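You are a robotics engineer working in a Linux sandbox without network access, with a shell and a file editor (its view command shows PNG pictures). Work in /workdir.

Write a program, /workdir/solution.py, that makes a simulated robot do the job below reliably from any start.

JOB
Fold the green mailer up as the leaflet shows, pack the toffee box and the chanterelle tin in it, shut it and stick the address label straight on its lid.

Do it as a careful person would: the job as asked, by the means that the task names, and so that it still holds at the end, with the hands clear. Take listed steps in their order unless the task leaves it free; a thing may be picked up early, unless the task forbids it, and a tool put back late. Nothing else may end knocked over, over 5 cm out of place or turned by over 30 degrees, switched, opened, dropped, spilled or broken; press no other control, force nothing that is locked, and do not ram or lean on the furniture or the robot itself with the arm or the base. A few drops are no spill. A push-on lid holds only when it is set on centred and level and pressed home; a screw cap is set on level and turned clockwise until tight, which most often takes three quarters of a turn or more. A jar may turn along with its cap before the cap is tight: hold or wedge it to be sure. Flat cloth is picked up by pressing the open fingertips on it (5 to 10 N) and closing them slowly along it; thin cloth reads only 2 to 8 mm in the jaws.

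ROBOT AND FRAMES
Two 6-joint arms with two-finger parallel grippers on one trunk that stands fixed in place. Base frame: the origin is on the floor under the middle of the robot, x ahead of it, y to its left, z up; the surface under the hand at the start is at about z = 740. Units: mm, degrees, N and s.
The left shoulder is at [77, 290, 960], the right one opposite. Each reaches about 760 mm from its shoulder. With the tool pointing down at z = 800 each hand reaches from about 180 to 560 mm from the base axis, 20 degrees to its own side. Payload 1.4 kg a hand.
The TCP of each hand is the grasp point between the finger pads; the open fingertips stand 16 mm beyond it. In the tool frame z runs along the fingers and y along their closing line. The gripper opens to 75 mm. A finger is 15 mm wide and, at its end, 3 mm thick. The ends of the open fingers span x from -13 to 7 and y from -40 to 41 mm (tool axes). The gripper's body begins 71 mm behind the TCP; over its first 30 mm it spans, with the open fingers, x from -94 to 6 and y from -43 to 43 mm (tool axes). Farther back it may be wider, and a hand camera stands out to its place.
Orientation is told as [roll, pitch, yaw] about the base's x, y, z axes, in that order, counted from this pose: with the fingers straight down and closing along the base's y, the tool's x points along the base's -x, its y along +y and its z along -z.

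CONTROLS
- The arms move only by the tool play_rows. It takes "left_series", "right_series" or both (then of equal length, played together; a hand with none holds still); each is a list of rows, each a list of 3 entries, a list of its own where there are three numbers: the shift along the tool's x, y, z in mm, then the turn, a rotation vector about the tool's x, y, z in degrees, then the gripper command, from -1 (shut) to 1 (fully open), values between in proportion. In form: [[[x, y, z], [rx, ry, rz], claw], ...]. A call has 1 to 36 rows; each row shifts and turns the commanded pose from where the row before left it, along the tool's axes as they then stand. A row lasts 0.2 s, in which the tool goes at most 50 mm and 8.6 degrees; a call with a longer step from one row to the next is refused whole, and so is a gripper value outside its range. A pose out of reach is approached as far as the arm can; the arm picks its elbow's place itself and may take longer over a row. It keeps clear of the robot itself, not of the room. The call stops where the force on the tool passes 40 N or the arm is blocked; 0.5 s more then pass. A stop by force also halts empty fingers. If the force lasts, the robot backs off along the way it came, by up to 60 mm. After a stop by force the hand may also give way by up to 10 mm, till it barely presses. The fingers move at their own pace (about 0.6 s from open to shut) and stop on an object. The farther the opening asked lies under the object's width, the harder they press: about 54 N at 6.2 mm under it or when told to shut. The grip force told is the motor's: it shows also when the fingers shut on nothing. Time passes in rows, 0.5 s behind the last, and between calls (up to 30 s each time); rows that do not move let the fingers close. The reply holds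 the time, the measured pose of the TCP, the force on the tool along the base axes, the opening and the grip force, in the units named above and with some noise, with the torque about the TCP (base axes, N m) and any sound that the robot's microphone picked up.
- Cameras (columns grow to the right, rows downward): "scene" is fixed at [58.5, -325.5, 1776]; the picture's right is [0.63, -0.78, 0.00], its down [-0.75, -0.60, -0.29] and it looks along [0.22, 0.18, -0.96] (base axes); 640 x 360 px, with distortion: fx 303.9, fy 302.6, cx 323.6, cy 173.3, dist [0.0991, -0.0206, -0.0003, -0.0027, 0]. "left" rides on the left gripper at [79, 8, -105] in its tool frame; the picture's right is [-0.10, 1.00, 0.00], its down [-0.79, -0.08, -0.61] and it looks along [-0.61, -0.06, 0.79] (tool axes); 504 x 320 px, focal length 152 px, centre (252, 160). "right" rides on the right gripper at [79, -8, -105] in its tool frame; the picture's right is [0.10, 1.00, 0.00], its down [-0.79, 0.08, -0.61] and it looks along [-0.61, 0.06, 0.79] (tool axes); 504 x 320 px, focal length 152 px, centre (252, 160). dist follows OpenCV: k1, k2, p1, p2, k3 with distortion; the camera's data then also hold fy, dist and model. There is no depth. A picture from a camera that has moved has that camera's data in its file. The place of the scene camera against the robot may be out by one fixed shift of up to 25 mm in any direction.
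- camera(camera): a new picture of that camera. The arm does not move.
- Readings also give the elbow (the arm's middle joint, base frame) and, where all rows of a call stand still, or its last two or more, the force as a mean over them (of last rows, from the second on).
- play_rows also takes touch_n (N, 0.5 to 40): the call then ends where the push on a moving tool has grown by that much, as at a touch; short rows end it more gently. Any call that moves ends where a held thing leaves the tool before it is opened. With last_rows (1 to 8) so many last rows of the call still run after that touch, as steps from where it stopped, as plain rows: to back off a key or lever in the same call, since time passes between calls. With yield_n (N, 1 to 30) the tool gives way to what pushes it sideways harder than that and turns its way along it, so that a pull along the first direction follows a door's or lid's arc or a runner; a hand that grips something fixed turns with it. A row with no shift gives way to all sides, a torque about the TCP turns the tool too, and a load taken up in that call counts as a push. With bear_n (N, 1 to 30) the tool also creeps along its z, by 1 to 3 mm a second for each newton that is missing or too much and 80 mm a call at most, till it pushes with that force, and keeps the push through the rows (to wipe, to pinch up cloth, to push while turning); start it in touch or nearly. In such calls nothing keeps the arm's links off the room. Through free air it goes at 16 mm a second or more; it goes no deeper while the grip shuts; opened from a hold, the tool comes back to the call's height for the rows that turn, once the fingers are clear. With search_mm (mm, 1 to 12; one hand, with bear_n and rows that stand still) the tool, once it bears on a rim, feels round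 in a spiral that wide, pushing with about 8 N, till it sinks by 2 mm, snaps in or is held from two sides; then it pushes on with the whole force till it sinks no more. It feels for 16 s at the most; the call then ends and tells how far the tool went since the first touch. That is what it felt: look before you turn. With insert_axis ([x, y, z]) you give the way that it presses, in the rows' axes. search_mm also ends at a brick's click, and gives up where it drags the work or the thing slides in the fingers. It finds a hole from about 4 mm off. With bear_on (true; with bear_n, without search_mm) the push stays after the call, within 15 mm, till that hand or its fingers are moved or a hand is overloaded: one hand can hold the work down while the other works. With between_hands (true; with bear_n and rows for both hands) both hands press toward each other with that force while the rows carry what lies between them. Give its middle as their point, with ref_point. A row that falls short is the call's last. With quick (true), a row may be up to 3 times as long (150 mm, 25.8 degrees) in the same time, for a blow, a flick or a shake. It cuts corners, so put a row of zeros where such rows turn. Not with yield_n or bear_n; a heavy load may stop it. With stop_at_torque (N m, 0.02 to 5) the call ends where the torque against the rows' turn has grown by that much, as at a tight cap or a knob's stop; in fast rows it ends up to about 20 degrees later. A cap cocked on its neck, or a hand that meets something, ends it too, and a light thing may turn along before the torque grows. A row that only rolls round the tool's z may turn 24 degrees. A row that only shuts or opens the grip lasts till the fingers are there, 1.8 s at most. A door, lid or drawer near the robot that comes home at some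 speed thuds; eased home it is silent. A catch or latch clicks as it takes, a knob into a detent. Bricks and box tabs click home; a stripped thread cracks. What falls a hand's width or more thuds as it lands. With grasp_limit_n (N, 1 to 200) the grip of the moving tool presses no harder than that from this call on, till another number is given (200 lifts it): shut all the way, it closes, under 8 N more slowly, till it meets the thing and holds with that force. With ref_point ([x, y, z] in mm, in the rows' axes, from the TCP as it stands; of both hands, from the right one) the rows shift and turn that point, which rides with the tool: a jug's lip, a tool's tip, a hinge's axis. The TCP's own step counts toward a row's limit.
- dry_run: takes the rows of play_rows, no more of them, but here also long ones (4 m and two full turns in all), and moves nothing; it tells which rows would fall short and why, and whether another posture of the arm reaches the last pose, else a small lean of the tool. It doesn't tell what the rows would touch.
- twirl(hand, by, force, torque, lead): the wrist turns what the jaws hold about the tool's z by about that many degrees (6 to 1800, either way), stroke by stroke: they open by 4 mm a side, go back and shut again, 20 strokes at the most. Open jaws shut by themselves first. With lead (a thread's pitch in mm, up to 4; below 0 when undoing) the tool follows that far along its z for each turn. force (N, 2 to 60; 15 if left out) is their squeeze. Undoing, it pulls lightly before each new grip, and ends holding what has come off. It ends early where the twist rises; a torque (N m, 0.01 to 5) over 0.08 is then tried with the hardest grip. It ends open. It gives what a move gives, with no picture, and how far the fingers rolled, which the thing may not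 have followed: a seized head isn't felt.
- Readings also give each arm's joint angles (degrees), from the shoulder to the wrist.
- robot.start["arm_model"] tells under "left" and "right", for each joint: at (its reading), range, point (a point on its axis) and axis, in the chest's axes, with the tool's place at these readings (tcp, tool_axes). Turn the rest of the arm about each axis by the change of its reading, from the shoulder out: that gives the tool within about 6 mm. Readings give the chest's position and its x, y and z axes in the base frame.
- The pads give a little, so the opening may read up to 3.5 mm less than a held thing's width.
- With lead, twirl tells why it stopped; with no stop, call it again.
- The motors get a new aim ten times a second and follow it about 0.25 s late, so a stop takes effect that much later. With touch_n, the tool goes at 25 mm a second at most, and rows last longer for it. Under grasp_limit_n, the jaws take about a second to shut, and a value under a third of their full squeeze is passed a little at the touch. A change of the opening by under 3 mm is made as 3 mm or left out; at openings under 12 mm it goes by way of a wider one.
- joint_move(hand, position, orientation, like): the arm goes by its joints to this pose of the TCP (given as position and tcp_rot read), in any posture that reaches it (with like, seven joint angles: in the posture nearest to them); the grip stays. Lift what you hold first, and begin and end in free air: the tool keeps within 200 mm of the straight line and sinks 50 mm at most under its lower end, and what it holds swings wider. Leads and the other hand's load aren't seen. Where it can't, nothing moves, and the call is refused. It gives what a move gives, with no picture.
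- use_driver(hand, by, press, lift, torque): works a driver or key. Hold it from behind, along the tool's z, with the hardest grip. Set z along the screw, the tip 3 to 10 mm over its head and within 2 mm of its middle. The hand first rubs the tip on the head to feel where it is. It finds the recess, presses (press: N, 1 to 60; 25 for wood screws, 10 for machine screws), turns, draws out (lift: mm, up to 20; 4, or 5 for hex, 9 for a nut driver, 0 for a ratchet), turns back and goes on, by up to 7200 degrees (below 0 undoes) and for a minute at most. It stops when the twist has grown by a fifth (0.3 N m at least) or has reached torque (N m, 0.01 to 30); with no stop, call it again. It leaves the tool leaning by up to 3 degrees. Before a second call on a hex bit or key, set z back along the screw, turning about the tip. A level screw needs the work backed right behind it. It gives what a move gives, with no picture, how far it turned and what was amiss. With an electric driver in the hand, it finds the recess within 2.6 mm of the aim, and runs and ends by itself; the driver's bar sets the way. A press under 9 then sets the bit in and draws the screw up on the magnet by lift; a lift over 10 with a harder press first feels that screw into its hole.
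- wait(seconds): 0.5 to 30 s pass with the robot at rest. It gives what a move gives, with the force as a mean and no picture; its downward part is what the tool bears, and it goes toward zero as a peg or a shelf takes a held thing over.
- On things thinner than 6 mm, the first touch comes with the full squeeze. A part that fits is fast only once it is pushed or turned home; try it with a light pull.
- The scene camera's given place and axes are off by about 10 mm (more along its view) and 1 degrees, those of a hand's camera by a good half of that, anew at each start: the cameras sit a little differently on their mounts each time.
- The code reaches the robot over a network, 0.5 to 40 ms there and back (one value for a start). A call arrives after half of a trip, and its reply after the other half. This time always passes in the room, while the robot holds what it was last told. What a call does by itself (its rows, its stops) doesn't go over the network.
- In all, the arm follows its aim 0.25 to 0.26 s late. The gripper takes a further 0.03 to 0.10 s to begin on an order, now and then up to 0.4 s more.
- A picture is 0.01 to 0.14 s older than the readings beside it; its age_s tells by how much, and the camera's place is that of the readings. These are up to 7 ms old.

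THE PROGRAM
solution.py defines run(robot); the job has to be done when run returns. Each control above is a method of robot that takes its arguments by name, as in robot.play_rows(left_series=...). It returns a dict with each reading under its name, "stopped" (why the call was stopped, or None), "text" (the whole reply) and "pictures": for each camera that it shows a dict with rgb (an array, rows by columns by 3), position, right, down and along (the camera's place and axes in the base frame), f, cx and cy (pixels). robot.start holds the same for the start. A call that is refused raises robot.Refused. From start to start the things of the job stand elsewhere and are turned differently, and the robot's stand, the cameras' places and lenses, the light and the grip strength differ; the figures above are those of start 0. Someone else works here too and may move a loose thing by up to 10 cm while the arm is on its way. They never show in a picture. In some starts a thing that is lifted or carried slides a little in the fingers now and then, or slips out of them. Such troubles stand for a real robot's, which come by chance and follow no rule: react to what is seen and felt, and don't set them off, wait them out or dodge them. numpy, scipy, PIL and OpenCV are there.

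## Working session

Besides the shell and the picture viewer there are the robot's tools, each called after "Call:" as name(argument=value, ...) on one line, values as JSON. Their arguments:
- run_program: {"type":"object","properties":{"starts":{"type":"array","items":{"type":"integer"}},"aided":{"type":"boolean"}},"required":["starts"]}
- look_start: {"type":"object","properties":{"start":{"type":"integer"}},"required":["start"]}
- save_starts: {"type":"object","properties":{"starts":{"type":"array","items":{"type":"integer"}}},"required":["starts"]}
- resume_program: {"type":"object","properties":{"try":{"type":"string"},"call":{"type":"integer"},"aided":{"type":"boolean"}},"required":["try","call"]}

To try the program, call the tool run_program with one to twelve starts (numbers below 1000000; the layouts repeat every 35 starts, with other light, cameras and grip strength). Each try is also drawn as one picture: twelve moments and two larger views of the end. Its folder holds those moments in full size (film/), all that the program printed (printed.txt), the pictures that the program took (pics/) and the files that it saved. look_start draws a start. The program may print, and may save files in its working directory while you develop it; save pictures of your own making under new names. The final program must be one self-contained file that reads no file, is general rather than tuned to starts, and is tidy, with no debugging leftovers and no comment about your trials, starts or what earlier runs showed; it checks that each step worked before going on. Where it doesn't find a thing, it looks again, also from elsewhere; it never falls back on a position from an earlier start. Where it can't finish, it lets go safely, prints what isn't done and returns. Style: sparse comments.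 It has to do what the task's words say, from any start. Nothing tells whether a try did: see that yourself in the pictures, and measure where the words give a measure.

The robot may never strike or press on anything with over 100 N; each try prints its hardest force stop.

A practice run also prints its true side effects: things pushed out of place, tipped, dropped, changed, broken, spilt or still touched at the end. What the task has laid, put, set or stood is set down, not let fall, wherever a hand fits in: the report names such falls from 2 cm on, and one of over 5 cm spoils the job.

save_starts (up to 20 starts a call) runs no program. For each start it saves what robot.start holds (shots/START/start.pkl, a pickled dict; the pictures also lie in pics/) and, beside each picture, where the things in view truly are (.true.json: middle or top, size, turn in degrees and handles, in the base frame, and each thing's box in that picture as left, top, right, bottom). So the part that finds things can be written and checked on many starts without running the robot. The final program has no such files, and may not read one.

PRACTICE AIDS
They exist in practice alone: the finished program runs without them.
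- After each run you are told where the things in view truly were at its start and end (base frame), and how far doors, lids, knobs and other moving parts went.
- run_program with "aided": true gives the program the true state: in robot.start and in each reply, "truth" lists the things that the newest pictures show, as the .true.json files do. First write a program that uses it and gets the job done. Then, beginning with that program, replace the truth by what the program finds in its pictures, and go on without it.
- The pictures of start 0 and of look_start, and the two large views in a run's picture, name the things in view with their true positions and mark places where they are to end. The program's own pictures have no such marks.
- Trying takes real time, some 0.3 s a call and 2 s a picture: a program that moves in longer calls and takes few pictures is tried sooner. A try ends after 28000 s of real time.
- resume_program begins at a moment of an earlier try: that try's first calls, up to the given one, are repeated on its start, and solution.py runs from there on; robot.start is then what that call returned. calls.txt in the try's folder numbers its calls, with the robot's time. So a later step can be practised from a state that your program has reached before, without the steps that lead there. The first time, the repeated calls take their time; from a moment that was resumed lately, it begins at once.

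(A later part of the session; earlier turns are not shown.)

```bash
cd /workdir && ls && wc -l src/*.py && cat solution.py && cat dev/harness.py
```

```text
dev
main.py
pics
runs
shots
solution.py
src
start0
  370 src/a_base.py
  393 src/b_vision.py
  240 src/c_moves.py
  122 src/d_plan.py
  235 src/e_bench.py
  304 src/f_job.py
 1664 total
exec(open('/workdir/dev/harness.py').read())
main.ATTEMPTS=1
def run(robot): dev(robot,last=11,state=(68,3))
# dev solution: exec'd from solution.py. Pickles the Job after each step so that resume_program can go on from there.
import sys,importlib,numpy as np
sys.path.insert(0,'/workdir'); sys.dont_write_bytecode=True
import main; importlib.reload(main)
exec(open('/workdir/dev/hooks.py').read())
from main import *
LOG=open('log.txt','w')
def log(*a): print(*a,file=LOG,flush=True)
def short(n): return ''.join(w[0] for w in n.split()) if ' ' in n else n[:2]
TN={'front':'front wall','back':'back wall','lid':'lid','tuck':'tuck flap'}
for h in('left','right'): TN.update({f'{h} front ear':f'{h} front ear',f'{h} back ear':f'{h} back ear',f'{h} wing':f'{h} lid wing',f'{h} outer':f'{h} outer wall',f'{h} ridge':f'{h} wall top',f'{h} inner':f'{h} inner wall'})
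def truth(r):
    m=r.truth.get('green mailer'); return np.array([*m['centre'][:2],wrap(m['yaw']+90)]) if m else np.zeros(3)
def tfolds(r): return ' '.join(f"{short(k)}{r.truth[v]['now']:.0f}" for k,v in TN.items() if v in r.truth and abs(r.truth[v]['now'])>1)
_fit=main.fit_card; FIT=[]
VIEWS=[]
def fit_card2(*a):
    o=_fit(*a); FIT.append(o); VIEWS[:]=a[0]; return o
main.fit_card=fit_card2
_look=Bench.look
def look(s,scans):
    FIT.clear(); t0=time.time(); before=s.mailer.place; f0=dict(s.folds); ok=_look(s,scans); r=s.hands.robot; e=s.mailer.place-truth(r); e[2]=wrap(e[2]); d=s.mailer.place-before; d[2]=wrap(d[2])
    log(f' [{r.n}] look',ok,s.mailer.place.round(),'d',d.round(),'err',e.round(),[(int(f[2]),round(float(f[3]),2)) for f in FIT],
        ' '.join(f"{short(k)}{v:.0f}/{r.truth.get(TN[k],{}).get('now',np.nan):.0f}" for k,v in s.folds.items() if k.split()[-1] not in('ridge','inner')))
    pickle.dump(dict(views=[(v.arm,v.joints,v.rgb.astype(np.uint8),v.hidden,v.table,v.focal,v.centre) for v in VIEWS],before=before,f0=f0,place=s.mailer.place,folds=s.folds,scans=scans,truth=r.truth),open(f'look{r.n}.pk','wb'))
    return ok
Bench.look=look
_play=Hands.play
def play(s,paths,**k):
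    ok=_play(s,paths,**k); r=s.robot
    for a in paths:
        if np.linalg.norm(a.goal.force)>0 or not ok:
            log(f' [{r.n}]',a.name[0],'' if ok else 'FAILED','off',(a.now.p-a.goal.p).round(1),'F',a.goal.force.round(),'felt',np.round(r.last.get(a.name+'_contact_force',[0])),'gap',a.gap)
    return ok
Hands.play=play
def dev(robot,last=99,state=None):
    if state:
        d=sorted(glob.glob(f'/workdir/runs/{state[0]:03d}_*'+(f'start{state[2]}' if len(state)>2 else '')))[0]
        job,n,tr=pickle.load(open(f'{d}/step{state[1]}.pk','rb')); r=Rec(robot,n); r.truth={**tr,**r.truth}; job.hands.robot=r; first=state[1]+1
        for a in job.hands.arms: a.table=getattr(a,'table',np.array([215,196,166.] if a.side>0 else [175,163,137.]))
        if not hasattr(job.site,'edges'): job.site.edges=np.array([[-1,0,255.],[0,1,-430]])
        for side,k in job.holds.items():
            for v in vars(main).values():
                if isinstance(v,Stroke) and v.side==k.side and len(v.poses)==len(k.poses) and np.allclose([p.p for p in v.poses],[p.p for p in k.poses]): job.holds[side]=v
    else: r=Rec(robot); job=Job(r); first=0
    try:
        for i,(what,step) in list(enumerate(job.steps()))[first:last+1]:
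            t0=time.time(); log('==',i,what); ok=job.attempt(step)
            print(i,'ok' if ok else 'FAIL',f'@{r.n} {time.time()-t0:.0f}s',tfolds(r) if i>1 else '',flush=True)
            if i==0 and ok: log({k:v.round() for k,v in job.places.items()},'label',job.label.place,{k:v.place for k,v in job.goods.items()},'err',job.mailer.place-truth(r))
            if not ok: break
            job.hands.robot=None; pickle.dump((job,r.n,r.truth),open(f'step{i}.pk','wb')); job.hands.robot=r
        else:
            if last==99: job.withdraw()
    finally: r.save()
```

```bash
cd /workdir && cat src/a_base.py src/b_vision.py
```

```text
"""Fold the green mailer, pack it, shut it and stick the address label on its lid."""
from collections import namedtuple
from functools import lru_cache

import cv2
import numpy as np
from scipy.ndimage import map_coordinates
from scipy.spatial import ConvexHull, cKDTree
from scipy.spatial.transform import Rotation

TABLE = 740.0
X, Y, Z = np.eye(3)
POINTING_DOWN = np.diag([-1.0, 1.0, -1.0])
TIP = np.array([1.5, 0.0, 16.0])
OPEN = 75.0
JOINT_STIFFNESS = np.array([400, 360, 300, 14, 14, 11.0])  # N m / rad
TILTS = np.array(sorted(range(-30, 55, 5), key=abs))[:, None]
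PLATFORM_FRONT, PLATFORM_BOTTOM, PLATFORM_TOP = 162, 785, 850


class Setback(Exception):
    """Something went wrong; the step may be tried again."""


# ---------------------------------------------------------------- geometry

def vec(*values):
    return np.array(values, float)


def sin(deg):
    return np.sin(np.radians(deg))


def cos(deg):
    return np.cos(np.radians(deg))


def wrap(deg):
    return (deg + 180) % 360 - 180


def norm(v):
    return np.linalg.norm(v, axis=-1)


def turn(axis, deg=None):
    """Rotation about an axis; without an angle the axis is a rotation vector in degrees."""
    length = norm(axis)
    if length < 1e-9:
        return np.eye(3)
    x, y, z = np.asarray(axis) / length
    cross = np.array([[0, -z, y], [z, 0, -x], [-y, x, 0]])
    deg = length if deg is None else deg
    return np.eye(3) + sin(deg) * cross + (1 - cos(deg)) * cross @ cross


def rotvec(R):
    return Rotation.from_matrix(R).as_rotvec(degrees=True)


def grid(*axes):
    return np.stack(np.meshgrid(*axes, indexing="ij"), -1).reshape(-1, len(axes))


def block(xs, ys, zs):
    return grid(xs, ys, zs).astype(float)


def interpolated(keys, spacing=(15, 15, 6)):
    parts = [np.linspace(a, b, int(np.abs((b - a) / spacing).max()) + 2)[1:] for a, b in zip(keys, keys[1:])]
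    return np.vstack([keys[0], *parts])


Pose = namedtuple("Pose", "p R gap force")


def pose(at, pitch=0, lean=0, yaw=0, gap=0, force=(0, 0, 0), finger=0):
    """A fingertip pose, told for the left hand; the right hand takes its mirror image.

    The tip leads away from the robot by pitch and toward the other hand by lean; yaw swings
    the camera outward. With finger = -1 or 1 the place is that of one finger, not the middle.
    """
    axis = vec(np.tan(np.radians(pitch)), -np.tan(np.radians(lean)), -1)
    tilt = turn(np.cross(-Z, axis), np.degrees(np.arccos(1 / norm(axis))))
    R = tilt @ turn(Z, -yaw) @ POINTING_DOWN
    return Pose(vec(*at) - finger * gap / 2 * R[:, 1], R, gap, vec(*force))


def shifted(p, by, **changes):
    return p._replace(p=p.p + by, **changes)


class Frame:
    def __init__(self, origin, R):
        self.origin, self.R = origin, R

    @classmethod
    def on_table(cls, x, y, heading, height=0):
        return cls(vec(x, y, TABLE + height), turn(Z, heading))

    @property
    def heading(self):
        return np.degrees(np.arctan2(self.R[1, 0], self.R[0, 0]))

    @property
    def place(self):
        return vec(*self.origin[:2], self.heading)

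    def world(self, points):
        return np.asarray(points, float) @ self.R.T + self.origin

    def local(self, points):
        return (np.asarray(points, float) - self.origin) @ self.R

    def sub(self, at=(0, 0, 0), axis=Z, deg=0):
        return Frame(self.world(at), self.R @ turn(axis, deg))

    def put(self, poses, side=1):
        m = vec(1, side, 1)
        return [Pose(self.world(p.p * m), self.R @ (p.R * np.outer(m, m)), p.gap, self.R @ (p.force * m))
                for p in poses]


BASE = Frame.on_table(0, 0, 0)


def camera_frame(picture):
    axes = np.array([picture[name] for name in ("right", "down", "along")]).T
    return Frame(vec(*picture["position"]), Rotation.from_matrix(axes).as_matrix())


def gripper_parts(gap):
    """Corners of the gripper's convex parts, in the tool's axes from the fingertip."""
    outline = [(-3.5, 16, 2.5), (-13, 4, 5), (-30, -15, 10), (-52, -41, 19), (-91, -53, 27)]
    parts = [np.vstack([block([x, 7], [s * gap / 2, s * min(gap / 2 + thick, 62)], [z]) for x, z, thick in pair])
             for s in (1, -1) for pair in (outline[:4], outline[3:])]
    parts += [block([-94, 8], [-48, 48], [-62, -90]), block([-73, -13], [-30, 30], [-90, -200]),
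              block([0, 80], [-8, 8], [-110, -124]), block([72, 100], [-22, 22], [-100, -128])]
    return [part - TIP for part in parts]


@lru_cache(maxsize=None)
def gripper_shape(gap):
    """Points on the gripper, and the faces of each of its parts."""
    parts = gripper_parts(gap)
    points = [(part + np.roll(part, shift, 0)) / 2 for part in parts for shift in (0, 1, 4)]
    return np.vstack(points), [ConvexHull(part).equations for part in parts]


def gripper_points(poses):
    return np.vstack([gripper_shape(round(p.gap))[0] @ p.R.T + p.p for p in poses])


def clearance(p, points):
    """How far the gripper keeps from the points, at least."""
    local = (points - p.p) @ p.R
    local = np.vstack([local[norm(local) < 260], 260 * Z])
    return min((local @ faces[:, :3].T + faces[:, 3]).max(1).min() for faces in gripper_shape(round(p.gap))[1])


# -------------------------------------------------------------------- arms

class Arm:
    """Kinematics of one arm, with the joint and camera offsets found by calibration."""

    def __init__(self, start, name):
        self.name, self.side = name, 1 if name == "left" else -1
        model, chest = start["arm_model"][name], np.array(start["chest position"])
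        used = [0, 1, 3, 4, 5, 6]
        points, axes = np.array(model["point"])[used] + chest, np.array(model["axis"])[used]
        tcp, R = np.array(model["tcp"]) + chest, np.array(model["tool_axes"]).T
        wrist = points[5] + axes[5] * ((points[4] - points[5]) @ axes[5])
        self.base = points[0] * (1, 1, 0)
        self.shoulder = vec(norm((points[1] - self.base)[:2]), 0, points[1][2])
        self.links = norm(np.diff([points[1], points[2], points[3], wrist], axis=0))
        self.hand = (tcp - wrist) @ R + TIP
        self.limits = np.tile([-360.0, 360.0], (6, 1))
        now = self.inverse(tcp + R @ TIP, R)[0]
        sense = np.sign((self.forward(now)[3] * axes).sum(1))[:, None]
        span = np.array(model["range"])[used] - np.array(model["at"])[used, None]
        self.limits = np.sort(now[:, None] + sense * span)
        self.offsets, self.mount, self.stand = np.zeros(6), np.zeros(6), Frame(np.zeros(3), np.eye(3))
        self.table = None  # the table's colour in this arm's camera
        self.read(start)
        self.command, self.goal = self.reading, self.now
        tip, R = self.reading
        camera = camera_frame(start["pictures"][name])
        self.seat = Frame((camera.origin - tip) @ R, R.T @ camera.R)

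    def forward(self, q):
        """Fingertip, tool axes, joint places and joint axes at these angles."""
        swing = turn(Z, q[0])
        places = [self.base, self.base + swing @ self.shoulder]
        for length, slope in zip(self.links, np.cumsum(q[1:4])):
            places.append(places[-1] + swing @ vec(sin(slope), 0, cos(slope)) * length)
        wrist = swing @ turn(Y, slope)
        R = wrist @ turn(X, q[4]) @ turn(Z, q[5])
        axes = [Z] + [swing[:, 1]] * 3 + [wrist[:, 0], R[:, 2]]
        return places[-1] + R @ self.hand, R, np.array(places + places[-1:]), np.array(axes)

    def inverse(self, p, R):
        """Joint angles and their least distance from a limit; takes stacks of poses too."""
        w = p - R @ self.hand - self.base
        swing = np.arctan2(w[..., 1], w[..., 0])
        c, s = np.cos(swing)[..., None], np.sin(swing)[..., None]
        ahead, across = c * R[..., 0, :] + s * R[..., 1, :], c * R[..., 1, :] - s * R[..., 0, :]
        slope = np.arctan2(ahead[..., 2], R[..., 2, 2]) % (2 * np.pi)
        a, b, last = self.links
        r = norm(w[..., :2]) - self.shoulder[0] - last * np.sin(slope)
        z = w[..., 2] - self.shoulder[2] - last * np.cos(slope)
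        bend = np.arccos(np.clip((r * r + z * z - a * a - b * b) / (2 * a * b), -1, 1))
        upper = np.arctan2(r, z) - np.arctan2(b * np.sin(bend), a + b * np.cos(bend))
        q = np.degrees(np.stack([swing, upper, bend, slope - upper - bend, -np.arcsin(across[..., 2].clip(-1, 1)),
                                 np.arctan2(across[..., 0], across[..., 1])], -1))
        margin = np.minimum(q - self.limits[:, 0], self.limits[:, 1] - q).min(-1)
        return q, np.minimum(margin, (a + b - np.hypot(r, z)) / 2)

    def solve(self, p, R):
        """Motor angles that truly bring the fingertip to this pose, and their margin."""
        q, margin = self.inverse(self.stand.local(p), self.stand.R.T @ R)
        q = q - self.offsets
        return q, np.minimum(margin, np.minimum(q - self.limits[:, 0], self.limits[:, 1] - q).min(-1))

    def margin(self, poses):
        return self.solve(np.array([p.p for p in poses]), np.array([p.R for p in poses]))[1].min()

    def aim(self, goal):
        """Motor angles for a pose, wound up so that the soft joints push with its force."""
        q = self.solve(goal.p, goal.R)[0]
        tip, _, places, axes = self.forward(q)
        return q + np.degrees(np.cross(axes, (tip - places) / 1000) @ goal.force / JOINT_STIFFNESS)

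    def true_pose(self, q):
        tip, R = self.forward(q + self.offsets)[:2]
        return Pose(self.stand.world(tip), self.stand.R @ R, self.gap, np.zeros(3))

    @property
    def now(self):
        return self.true_pose(self.joints)

    def read(self, reply):
        R = Rotation.from_euler("xyz", reply[self.name + "_tcp_rot"], degrees=True).as_matrix() @ POINTING_DOWN
        self.reading = np.array(reply[self.name + "_position"]) + R @ TIP, R
        self.joints = self.inverse(*self.reading)[0]
        self.gap = reply[self.name + "_finger_gap"]

    def eased(self, poses):
        """The poses, tilted as little as brings them well within reach."""
        out = np.mean([p.p for p in poses], 0) - self.base
        tilts = Rotation.from_rotvec(TILTS * np.cross(out, Z) / norm(out[:2]), degrees=True).as_matrix()
        margins = self.solve(np.array([p.p for p in poses]), tilts[:, None] @ np.array([p.R for p in poses]))[1]
        return [p._replace(R=tilts[np.minimum(margins.min(1), 10).argmax()] @ p.R) for p in poses]

    def sweep(self, poses):
        """The poses that the hand passes on its way, joint by joint, through these."""
        angles, gap = [self.solve(p.p, p.R)[0] for p in poses], max(p.gap for p in poses)
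        return [self.true_pose(q)._replace(gap=gap) for q in interpolated(angles, (2.5, 2.5, 3, 6, 6, 8))]

    def hull(self):
        """Convex parts of the gripper and the arm where they are now."""
        p = self.now
        joints = self.stand.world(self.forward(self.joints + self.offsets)[2][1:5])
        cube = block([-42, 42], [-42, 42], [-42, 42])
        return ([part @ p.R.T + p.p for part in gripper_parts(self.gap)]
                + [np.vstack([a + cube, b + cube]) for a, b in zip(joints, joints[1:])])


class Hands:
    """Plays fingertip poses on both arms and keeps track of what they were last told."""

    def __init__(self, robot):
        self.robot = robot
        self.left, self.right = self.arms = [Arm(robot.start, name) for name in ("left", "right")]
        self.heard = ""

    def update(self, reply):
        for arm in self.arms:
            arm.read(reply)
        self.heard += "".join(line for line in reply.get("text", "").splitlines() if line.startswith("heard"))
        return reply

    def other(self, arm):
        return self.right if arm is self.left else self.left

    def wait(self, seconds):
        self.update(self.robot.wait(seconds=seconds))

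    def go(self, arm, poses, step=15, **options):
        return self.play({arm: self.straight(arm, poses, step)}, **options)

    def go_both(self, paths, step=15):
        return self.play({arm: self.straight(arm, poses, step) for arm, poses in paths.items()})

    def travel(self, paths):
        """Moves through free air, joint by joint, so that the way is always within reach."""
        return self.play({arm: self.by_joints(arm, poses) for arm, poses in paths.items()})

    def grip(self, arm, gap, **options):
        return self.go(arm, [arm.goal._replace(gap=gap)], **options)

    def settle(self, arm, goal):
        """Goes to a pose in free air and takes up what the joints' friction leaves over."""
        self.go(arm, [goal], 8)
        self.go(arm, [shifted(goal, np.clip(goal.p - arm.now.p, -6, 6))], 8)

    @staticmethod
    def between(start, end, step):
        spin = rotvec(start[1].T @ end[1])
        n = int(max(norm(end[0] - start[0]) / step, norm(spin) / 8)) + 1
        return [(start[0] + (end[0] - start[0]) * t, start[1] @ turn(spin * t)) for t in np.arange(1, n + 1) / n]

    def straight(self, arm, poses, step):
        path, last = [], arm.command
        for arm.goal in poses:
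            end = arm.forward(arm.aim(arm.goal))[:2]
            path += [(*p, arm.goal.gap) for p in self.between(last, end, step)]
            last = end
        return path

    def by_joints(self, arm, poses):
        path, last = [], arm.command
        for arm.goal in poses:
            q0, q1 = arm.inverse(*last)[0], arm.aim(arm.goal)
            n = int(np.abs((q1 - q0) * (1.5, 1.5, 1.5, 1, 1, 1)).max() / 7) + 1
            for q in np.linspace(q0, q1, n + 1)[1:]:
                path += [(*p, arm.goal.gap) for p in self.between(last, arm.forward(q)[:2], 46)]
                last = path[-1][:2]
        return path

    @staticmethod
    def rows(arm, path):
        rows, (p0, R0) = [], arm.command
        for p, R, gap in path:
            shift = ((p - R @ TIP) - (p0 - R0 @ TIP)) @ R0
            rows.append([shift.tolist(), rotvec(R0.T @ R).tolist(), float(np.clip(gap / OPEN * 2 - 1, -1, 1))])
            p0, R0 = p, R
        return rows

    def play(self, paths, **options):
        """Plays the paths together; False if a hand was stopped for good or fell short."""
        for _ in range(4):
            n = max(map(len, paths.values()))
            paths = {arm: path + path[-1:] * (n - len(path)) for arm, path in paths.items()}
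            for first in range(0, n, 36):
                part = {arm: path[first:first + 36] for arm, path in paths.items()}
                series = {arm.name + "_series": self.rows(arm, path) for arm, path in part.items()}
                reply = self.update(self.robot.play_rows(**series, **options))
                for arm, path in part.items():
                    arm.command = path[-1][:2]
                short = "short by" in reply["text"]
                if reply["stopped"] or short:
                    break
            else:
                return True
            # After a stop the robot counts further rows from where the hands are.
            for arm in self.arms if reply["stopped"] else part:
                arm.command = arm.reading
            if short or "left the tool" not in reply["stopped"]:
< truncated lines 360-466 >
...& (self.paint([block([200, 620], [-450, 450], [TABLE])]) > 0)]
        if arm.table is not None:
            ratio = np.log((seen + 6) / (arm.table + 6))
            seen = seen[(np.ptp(ratio, axis=1) < 0.1) & (ratio[:, 0] > -0.5)]
        self.table = np.median(seen[seen[:, 0] >= np.percentile(seen[:, 0], 70)], axis=0) if len(seen) > 500 else arm.table
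        arm.table = self.table if arm.table is None else arm.table
        self.log = np.log((self.rgb + 6) / (self.table + 6))
        self.green = self.log[..., 1] - self.log[..., 0]
        self.card = np.where(self.green > 0.33, 1.0, np.where(self.red > 0.35 * self.table[0], -1.0, 0.0))
        self.card[self.hidden & (self.card < 0)] = 0

    def locate(self):
        hand = self.arm.true_pose(self.joints)
        seat, mount = self.arm.seat, self.arm.mount
        self.in_hand = Frame(seat.origin + mount[:3], turn(mount[3:]) @ seat.R)
        self.camera = Frame(hand.p + hand.R @ self.in_hand.origin, hand.R @ self.in_hand.R)

    def pixels(self, points, camera=None):
        q = (camera or self.camera).local(points)
        return q[..., :2] / np.maximum(q[..., 2:], 10) * self.focal + self.centre

    def on_plane(self, pixels, height):
        rays = lifted((pixels - self.centre) / self.focal, 1) @ self.camera.R.T
        return self.camera.origin + rays * (TABLE + height - self.camera.origin[2]) / np.minimum(rays[:, 2:], -0.05)

    @staticmethod
    def sample(image, pixels, order=1):
        return map_coordinates(image, [pixels[..., 1], pixels[..., 0]], order=order, cval=0)

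    def paint(self, parts, scale=1):
        """Mask of convex parts, each given by its corners."""
        mask = np.zeros((self.size[::-1] * scale).astype(int), np.uint8)
        for part in parts:
            if self.camera.local(part)[:, 2].max() > 20:
                corners = np.clip((self.pixels(part) + 0.5) * scale - 0.5, -9000, 9000) * 16
                cv2.fillConvexPoly(mask, cv2.convexHull(corners.astype(np.int32)), 1, shift=4)
        return mask

    def overlap(self, frame, folds):
        mask = self.paint([f.world(SLABS[name]) for name, f in panel_frames(frame, folds).items()])
        return self.card[mask > 0].sum()

    def silhouette(self, frames):
        """Points of the card's rim that stand against the background, with their normals in the picture."""
        mask = self.paint([f.world(SLABS[name]) for name, f in frames.items()], 2)
        points, normals = {}, [np.zeros((0, 2))]
        for name, (along, direction) in BORDERS.items():
            under, over, onward = (self.pixels(frames[name].world(lifted(p, z)))
                                   for p, z in ((along, -1.5), (along, 1.5), (along + direction, 1.5)))
            n = (onward - over)[:, ::-1] * (1, -1) / (norm(onward - over)[:, None] + 1e-9)
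            n *= np.sign(((over - over.mean(0)) * n).sum(1))[:, None]
            upper = ((over - under) * n).sum(1) > 0
            q = np.where(upper[:, None], over, under)
            good = (q > 3).all(1) & (q < self.size - 4).all(1) & (self.sample(self.hidden, q, 0) == 0)
            for distance in (-2.5, 1.2, 2.5, 4):
                good &= (self.sample(mask, (q + n * distance + 0.25) * 2) > 0) == (distance < 0)
            if good.any():
                points[name] = lifted(along, np.where(upper, 1.5, -1.5))[good]
                normals.append(n[good])
        return points, np.vstack(normals)

    def edges(self, q, normals, reach, label=False):
        """How far along its normal the edge lies from each point, and whether one is there."""
        t = np.arange(-reach - 3, reach + 3.01, 0.5)
        line = q[:, None] + normals[:, None] * t[None, :, None]
        red = self.sample(self.red, line) / self.table[0]
        if label:
            inside, red = red[:, 2:-10] > 0.55, -red
        else:
            green = self.sample(self.green, line)
            inside = (green[:, 1:-11] > 0.33) & (green[:, 11:-1] < 0.3) & (red[:, 11:-1] > 0.42)
        rise, t = (red[:, 8:-4] - red[:, 4:-8]) * inside, t[6:-6]
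        best = (np.minimum(rise, 0.33) * np.exp(-0.5 * (t / reach) ** 2) + rise * 0.02).argmax(1)
        weight = np.maximum(red[:, 7:-5] - red[:, 5:-7], 0) ** 2 * (np.abs(t - t[best][:, None]) <= 2)
        return (weight * t).sum(1) / (weight.sum(1) + 1e-9), rise[np.arange(len(q)), best] > 0.11


def fit_edges(match, start, spread, reaches):
    """Robust fit of a model to edges. match(x, reach) gives a projection function and the edges it met."""
    x, spread = np.array(start, float), np.array(spread, float)
    for reach in reaches:
        project, distance, found = match(x, reach)
        if found.sum() < 8:
            return x, 0, 0
        here = project(x)
        J = np.array([(project(x + step) - here) / 0.05 for step in np.eye(len(x)) * 0.05]).T
        change = np.zeros(len(x))
        for i in range(8):
            error = distance - J @ change
            weight = found / (1 + (error / max(0.6, reach * 0.7 ** (i + 1))) ** 2)
            change = np.linalg.solve(J.T @ (J * weight[:, None]) + np.diag(4 / spread ** 2),
                                     J.T @ (weight * distance) - 4 * (x - start) / spread ** 2)
        x += change
    close = (found > 0) & (np.abs(error) < 1.5)
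    return x, close.sum(), close.mean()


def card_matcher(views, state):
    """For fit_edges; state(x) gives the frames of the mailer's panels."""
    def match(x, reach):
        frames = state(x)
        rims = [(view, *view.silhouette(frames)) for view in views]
        rims = [rim for rim in rims if rim[1]]

        def pixels(x):
            frames = state(x)
            return [view.pixels(np.vstack([frames[name].world(p) for name, p in points.items()]))
                    for view, points, _ in rims]

        def project(x):
            return np.concatenate([(q * rim[2]).sum(1) for q, rim in zip(pixels(x), rims)])

        met = [view.edges(q, normals, reach) for q, (view, _, normals) in zip(pixels(x), rims)]
        distance, found = np.hstack(met) if met else np.zeros((2, 0))
        return project, distance + 0.3, found
    return match


def search(maps, points, weights, xs, ys, headings):
    """The place, out of those given, where a pattern of weighted points best fits the views' maps."""
    places, best = lifted(grid(xs, ys), 0), (-np.inf, None)
    for heading in headings:
        placed = points @ turn(Z, heading).T + places[:, None]
        score = sum(view.sample(image, view.pixels(placed), 0) @ weights for view, image in maps)
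        best = max(best, (score.max(), (*places[score.argmax(), :2], heading)))
    return np.array(best[1], float)


def search_near(maps, points, weights, near, shift, spin, steps):
    offsets = np.linspace(-1, 1, steps)
    return search(maps, points, weights, near[0] + shift * offsets, near[1] + shift * offsets,
                  near[2] + spin * offsets[::2])


def find_card(views, folds, near=None):
    points = card_points(BASE, folds, rim=False)
    pattern = [(view, view.card) for view in views], points, np.ones(len(points))
    if near is None:
        near = search(*pattern, np.arange(240, 700, 20), np.arange(-300, 400, 20), range(-180, 180, 10))
    else:
        near = search_near(*pattern, near, 120, 40, 21)
    return search_near(*pattern, near, 20, 8, 13)


def fit_card(views, place, folds):
    """Place and fold angles from the edges, with the number and share of rim points that agree."""
    names = [name for name in folds if name.split()[-1] not in ("ridge", "inner")]

    def angles(x):
        return {**folds, **dict(zip(names, x[3:]))}

    match = card_matcher(views, lambda x: panel_frames(Frame.on_table(*x[:3]), angles(x)))
    x, count, share = fit_edges(match, [*place, *(folds[name] for name in names)],
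                                [12, 12, 5] + [7] * len(names), (12, 9, 6, 4, 3, 2))
    return x[:3], angles(x), count, share


def scan_fold(views, frame, folds, name, angles):
    """The angle of one fold that best covers the green; the expected one where the views cannot tell."""
    def score(angle):
        cover = sum(view.overlap(frame, {**folds, name: angle}) for view in views)
        return cover - 1.5 * min(abs(angle - folds[name]), 40)
    return max([folds[name], *angles], key=score)


GOODS = {"toffee box": (110, 45, 18), "chanterelle tin": (90, 52, 18)}


def coloured(view, name):
    red, green, blue = np.moveaxis(view.log, -1, 0)
    if name == "toffee box":
        return (red - green > 0.35) & (red - blue > 0.2) & (green - blue < 0.3) & (red > -1.5)
    return (green - blue > 0.24) & (red - green > -0.03) & (red - green < 0.55) & (red > -0.9)


def find_good(views, name):
    """Its footprint is where the coloured outline, cast on its top and on the table, overlaps."""
    length, width, height = GOODS[name]
    best = (28, None)
    for view in views:
        mask = cv2.morphologyEx(coloured(view, name).astype(np.uint8), cv2.MORPH_CLOSE, np.ones((5, 5)))
        for contour in cv2.findContours(mask, cv2.RETR_EXTERNAL, cv2.CHAIN_APPROX_NONE)[0]:
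            rim = contour[:, 0].astype(float)
            if len(rim) < 30 or (rim < 1).any() or (rim > view.size - 2).any():
                continue
            hull = cv2.convexHull(contour)[:, 0].astype(float)
            area, shape = cv2.intersectConvexConvex(*(view.on_plane(hull, z)[:, :2].astype(np.float32) for z in (0, height)))
            if area < 0.6 * length * width:
                continue
            (x, y), (a, b), angle = cv2.minAreaRect(shape)
            error = abs(max(a, b) - length) + abs(min(a, b) - width) + norm(view.camera.origin - (x, y, TABLE)) / 40
            error += 5 * view.sample(view.hidden, rim, 0).any()
            if error < best[0] and 170 < x < 800 and -350 < y < 750:
                best = error, Frame.on_table(x, y, angle + 90 * (b > a))
    return best[1]


LABEL_LENGTH, LABEL_WIDTH, TAB, FEEDER_HEIGHT = 114, 76, 24, 75


def label_rim(inset):
    x, y = LABEL_LENGTH / 2 - inset, LABEL_WIDTH / 2 - inset
    return border([(-x, -y), (x, -y), (x, y), (-x, y)], 5)


def fit_label(views, frame_of, start, spread, beyond):
    """Fits the label's bright outline, from beyond on toward its far end, against a darker ground."""
    points, along = (a[label_rim(0)[0][:, 0] > beyond] for a in label_rim(0))
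    points, outward = lifted(points, 0), lifted(along[:, ::-1] * (1, -1), 0)

    def match(x, reach):
        def pixels(x, p=points):
            return np.array([view.pixels(frame_of(x).world(p)) for view in views])
        q = pixels(x)
        run = pixels(x, points + lifted(along, 0)) - q
        n = run[..., ::-1] * (1, -1) / norm(run)[..., None]
        n *= np.sign(((pixels(x, points + outward) - q) * n).sum(-1))[..., None]
        seen = np.array([(view.sample(~view.hidden, p, 0) > 0) for view, p in zip(views, q)])
        distance, found = np.hstack([view.edges(p[s], m[s], reach, True) for view, p, m, s in zip(views, q, n, seen)])
        return lambda x: (pixels(x) * n).sum(-1)[seen], distance, found
    return fit_edges(match, start, spread, (5, 4, 3, 2, 2))


def find_label(views):
    """The label's frame on the feeder, x pointing away from the tab; None if it is not seen."""
    inner, outer = label_rim(9)[0][::2], label_rim(-9)[0][::2]
    outer = outer[outer[:, 0] > -25]
    pattern = ([(view, np.where(view.hidden, 0, np.clip(view.red / view.table[0] * 5 - 3, -1, 1))) for view in views],
               lifted(np.vstack([inner, outer]), TABLE + FEEDER_HEIGHT),
               np.r_[np.full(len(inner), 1 / len(inner)), np.full(len(outer), -1 / len(outer))])
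    near = search(*pattern, np.arange(190, 720, 9), np.arange(-600, -80, 9), range(-70, 71, 10))
    near = search_near(*pattern, near, 12, 9, 13)
    place, count, share = fit_label(views, lambda x: Frame.on_table(*x, FEEDER_HEIGHT), near, (8, 8, 5), -28)
    return Frame.on_table(*place, FEEDER_HEIGHT) if count > 30 and share > 0.7 else None


def table_edges(views):
    """The near and left edges (normal, offset) of what has the table's colour in most sightings."""
    xs, ys = np.arange(120, 560, 12), np.arange(-500, 800, 12)
    spots = lifted(grid(xs, ys), TABLE)
    votes = np.zeros((2, len(spots)))
    for view in views:
        level = view.log.mean(2)
        plain = (np.abs(view.log - level[..., None]).max(2) < 0.09) & (level > -0.3)
        q = view.pixels(spots)
        seen = (view.sample(~view.hidden, q, 0) > 0) & (norm(spots - view.camera.origin) < 600)
        votes += [seen * view.sample(plain, q, 0), seen]
    bare = (votes[0] > 0.7 * votes[1] + 0.5).reshape(len(xs), -1).astype(np.uint8)
    bare = cv2.morphologyEx(bare, cv2.MORPH_OPEN, np.ones((3, 3)))
    lines = ConvexHull(spots[bare.ravel() > 0, :2]).equations
    return lines[(lines[:, 0] < -0.9) | (lines[:, 1] > 0.9)]


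def fingertips(views):
    """Pixels of both open fingertips: what stays dark in all of one hand's pictures."""
    light = np.max([view.rgb.max(2) / view.table.max() for view in views], axis=0)
    tips = []
    for x, y in np.round(views[0].pixels(FINGER_CORNERS, views[0].in_hand)).astype(int):
        patch = cv2.resize(light[y - 22:y + 26, x - 20:x + 20], None, fx=4, fy=4, interpolation=cv2.INTER_CUBIC)
        dark = patch < (np.percentile(patch, 5) + np.percentile(patch, 70)) / 2
        labels = cv2.connectedComponents(dark.astype(np.uint8))[1]
        rows, columns = np.nonzero(labels == np.bincount(labels[dark]).argmax())
        apex = vec(columns[rows < rows.min() + 4].mean(), rows.min())
        tips.append((apex + 0.5) / 4 - 0.5 + (x - 20, y - 22))
    return np.array(tips)


FINGER_CORNERS = np.array([[4.5, -39.8, 0], [4.5, 39.8, 0]])


def calibrate(arms, views, place):
    """Fits joint offsets, camera mounts and the robot's stance to pictures of the flat blank."""
    own = [[view for view in views if view.arm is arm] for arm in arms]
    tips = np.concatenate([fingertips(group).ravel() for group in own])

    def state(x):
        for arm, errors in zip(arms, x[6:].reshape(2, 12)):
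            arm.offsets, arm.mount = errors[:6], errors[6:]
            arm.stand = Frame(vec(0, 0, TABLE + x[3]) - turn(vec(*x[4:6], 0)) @ (Z * TABLE), turn(vec(*x[4:6], 0)))
        for view in views:
            view.locate()
        return panel_frames(Frame.on_table(*x[:3]), {})

    def tip_pixels():
        return np.concatenate([g[0].pixels(FINGER_CORNERS, g[0].in_hand).ravel() for g in own])

    def match(x, reach):
        project, distance, found = card_matcher(views, state)(x, reach)
        return (lambda x: np.r_[project(x), tip_pixels()],
                np.r_[distance, tips - tip_pixels()], np.r_[found, np.full(len(tips), 30)])

    start = np.r_[place, 4, 0, 1, np.zeros(24)]
    spread = [30, 30, 8, 4, 0.4, 0.7] + [1.5, 1, 1, 3, 2, 3, 5, 5, 5, 0.5, 0.5, 0.5] * 2
    x, _, share = fit_edges(match, start, spread, (28, 22, 16, 12, 8, 5, 3, 2, 2))
    state(x)
    return x[:3], share
```

```bash
cd /workdir && sed -n 355,370p src/a_base.py; sed -n 1,100p src/b_vision.py
```

```text
                return True
            # After a stop the robot counts further rows from where the hands are.
            for arm in self.arms if reply["stopped"] else part:
                arm.command = arm.reading
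            if short or "left the tool" not in reply["stopped"]:
                return False
            done = first + np.argmin(sum(norm([p[0] - arm.reading[0] for p in path]) for arm, path in part.items()))
            paths = {arm: self.between_rows(arm, path[done:]) for arm, path in paths.items()}
            for arm in set(self.arms) - set(paths):
                paths[arm] = self.straight(arm, [arm.goal], 15)
        return False

    def between_rows(self, arm, path):
        return [(*p, path[0][2]) for p in self.between(arm.command, path[0], 15)] + path[1:]


# -------------------------------------------------------------- the mailer
# Its frame: origin under the middle of the floor, x toward the lid, y to the left.

HALF_DEPTH, HALF_WIDTH, WALL = 56.5, 93, 61
LID_DEPTH, LID_HALF_WIDTH, LID_HEIGHT = 110.5, 82.5, 64
TUCK_HINGE, TUCK = 228, 52


def mailer_panels():
    """name: (parent, point on the hinge, hinge axis, outline in the flat blank)"""
    def both(half):
        return half + [(x, -y) for x, y in half[::-1]]

    panels = {
        "floor": (None, None, None, both([(-56.5, 93), (56.5, 93)])),
        "front": ("floor", (-56.5, 0), Y, both([(-117.5, 90), (-56.5, 90)])),
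        "back": ("floor", (56.5, 0), -Y, both([(56.5, 90), (117.5, 90)])),
        "lid": ("back", (117.5, 0), -Y, both([(117.5, 82.5), (228, 82.5)])),
        "tuck": ("lid", (228, 0), -Y, both([(228, 78), (262, 78), (271, 75.5), (277.5, 69), (280, 60)])),
    }
    ear = [(59, 90), (59, 140.5), (99.5, 140.5), (114.5, 115.5), (114.5, 90)]
    wing = [(119.5, 82.5), (122.5, 96), (129.5, 108), (144, 122.5), (163, 133), (201.5, 133), (218.5, 82.5)]
    for hand, s in (("left ", 1), ("right ", -1)):
        for name, parent, hinge, outline in (
                ("front ear", "front", 90, [(-x, y) for x, y in ear]),
                ("back ear", "back", 90, ear),
                ("wing", "lid", 82.5, wing),
                ("outer", "floor", 93, [(-57, 93), (57, 93), (57, 154), (-57, 154)]),
                ("ridge", hand + "outer", 154, [(-53.5, 154), (53.5, 154), (53.5, 161), (-53.5, 161)]),
                ("inner", hand + "ridge", 161, [(-53.5, 161), (53.5, 161), (51.5, 220.5), (-51.5, 220.5)])):
            panels[hand + name] = (parent, (0, s * hinge), s * X, [(x, s * y) for x, y in outline])
    return panels


PANELS = mailer_panels()


def lifted(points, z):
    return np.c_[points, np.broadcast_to(z, len(points))].astype(float)


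def border(outline, spacing=6):
    """Points along an outline, and its direction at each."""
    corners = np.array(outline, float)
    points, directions = [], []
    for a, b in zip(corners, np.roll(corners, -1, 0)):
        n = max(1, int(norm(b - a) / spacing))
        points.append(a + (b - a) * ((np.arange(n) + 0.5) / n)[:, None])
        directions.append(np.tile((b - a) / norm(b - a), (n, 1)))
    return np.vstack(points), np.vstack(directions)


def interior(outline, spacing=24):
    corners = np.array(outline, np.float32)
    points = grid(*[np.linspace(a + 3, b - 3, int((b - a) / spacing) + 1) for a, b in zip(corners.min(0), corners.max(0))])
    return points[[cv2.pointPolygonTest(corners, tuple(map(float, p)), False) > 0 for p in points]]


BORDERS = {name: border(panel[3]) for name, panel in PANELS.items()}
INTERIORS = {name: interior(panel[3]) for name, panel in PANELS.items()}
SLABS = {name: np.vstack([lifted(panel[3], z) for z in (-1.5, 1.5)]) for name, panel in PANELS.items()}


def panel_frames(frame, folds):
    frames = {"floor": frame.sub((0, 0, 1.5))}
    for name, (parent, hinge, axis, _) in list(PANELS.items())[1:]:
        frames[name] = frames[parent]
        if folds.get(name):
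            R, point = turn(axis, folds[name]), vec(*hinge, 0)
            frames[name] = Frame(frames[parent].world(point - R @ point), frames[parent].R @ R)
    return frames


def card_points(frame, folds, rim=True):
    return np.vstack([f.world(lifted(BORDERS[name][0][::2] if rim else INTERIORS[name], 0))
                      for name, f in panel_frames(frame, folds).items()])


# ------------------------------------------------------------------ vision

class View:
    """A picture from a hand's camera."""

    def __init__(self, hands, arm):
        picture = hands.robot.camera(camera=arm.name)["pictures"][arm.name]
        told = camera_frame(picture)
        R = told.R @ arm.seat.R.T
        self.arm, self.joints = arm, arm.inverse(told.origin - R @ arm.seat.origin, R)[0]
        self.focal, self.centre = picture["f"], vec(picture["cx"], picture["cy"]) - 0.5
        self.rgb = cv2.GaussianBlur(picture["rgb"].astype(np.float32), (0, 0), 0.7)
        self.red = self.rgb[..., 0]
        self.size = vec(*self.red.shape[::-1])
        self.locate()
        self.hidden = cv2.dilate(self.paint(arm.hull()[:6] + hands.other(arm).hull()), np.ones((5, 5), np.uint8)) > 0
        # Colours are told against the table's, which takes out the light and the camera's cast.
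        seen = self.rgb[~self.hidden & (self.paint([block([200, 620], [-450, 450], [TABLE])]) > 0)]
        if arm.table is not None:
            ratio = np.log((seen + 6) / (arm.table + 6))
            seen = seen[(np.ptp(ratio, axis=1) < 0.1) & (ratio[:, 0] > -0.5)]
        self.table = np.median(seen[seen[:, 0] >= np.percentile(seen[:, 0], 70)], axis=0) if len(seen) > 500 else arm.table
```

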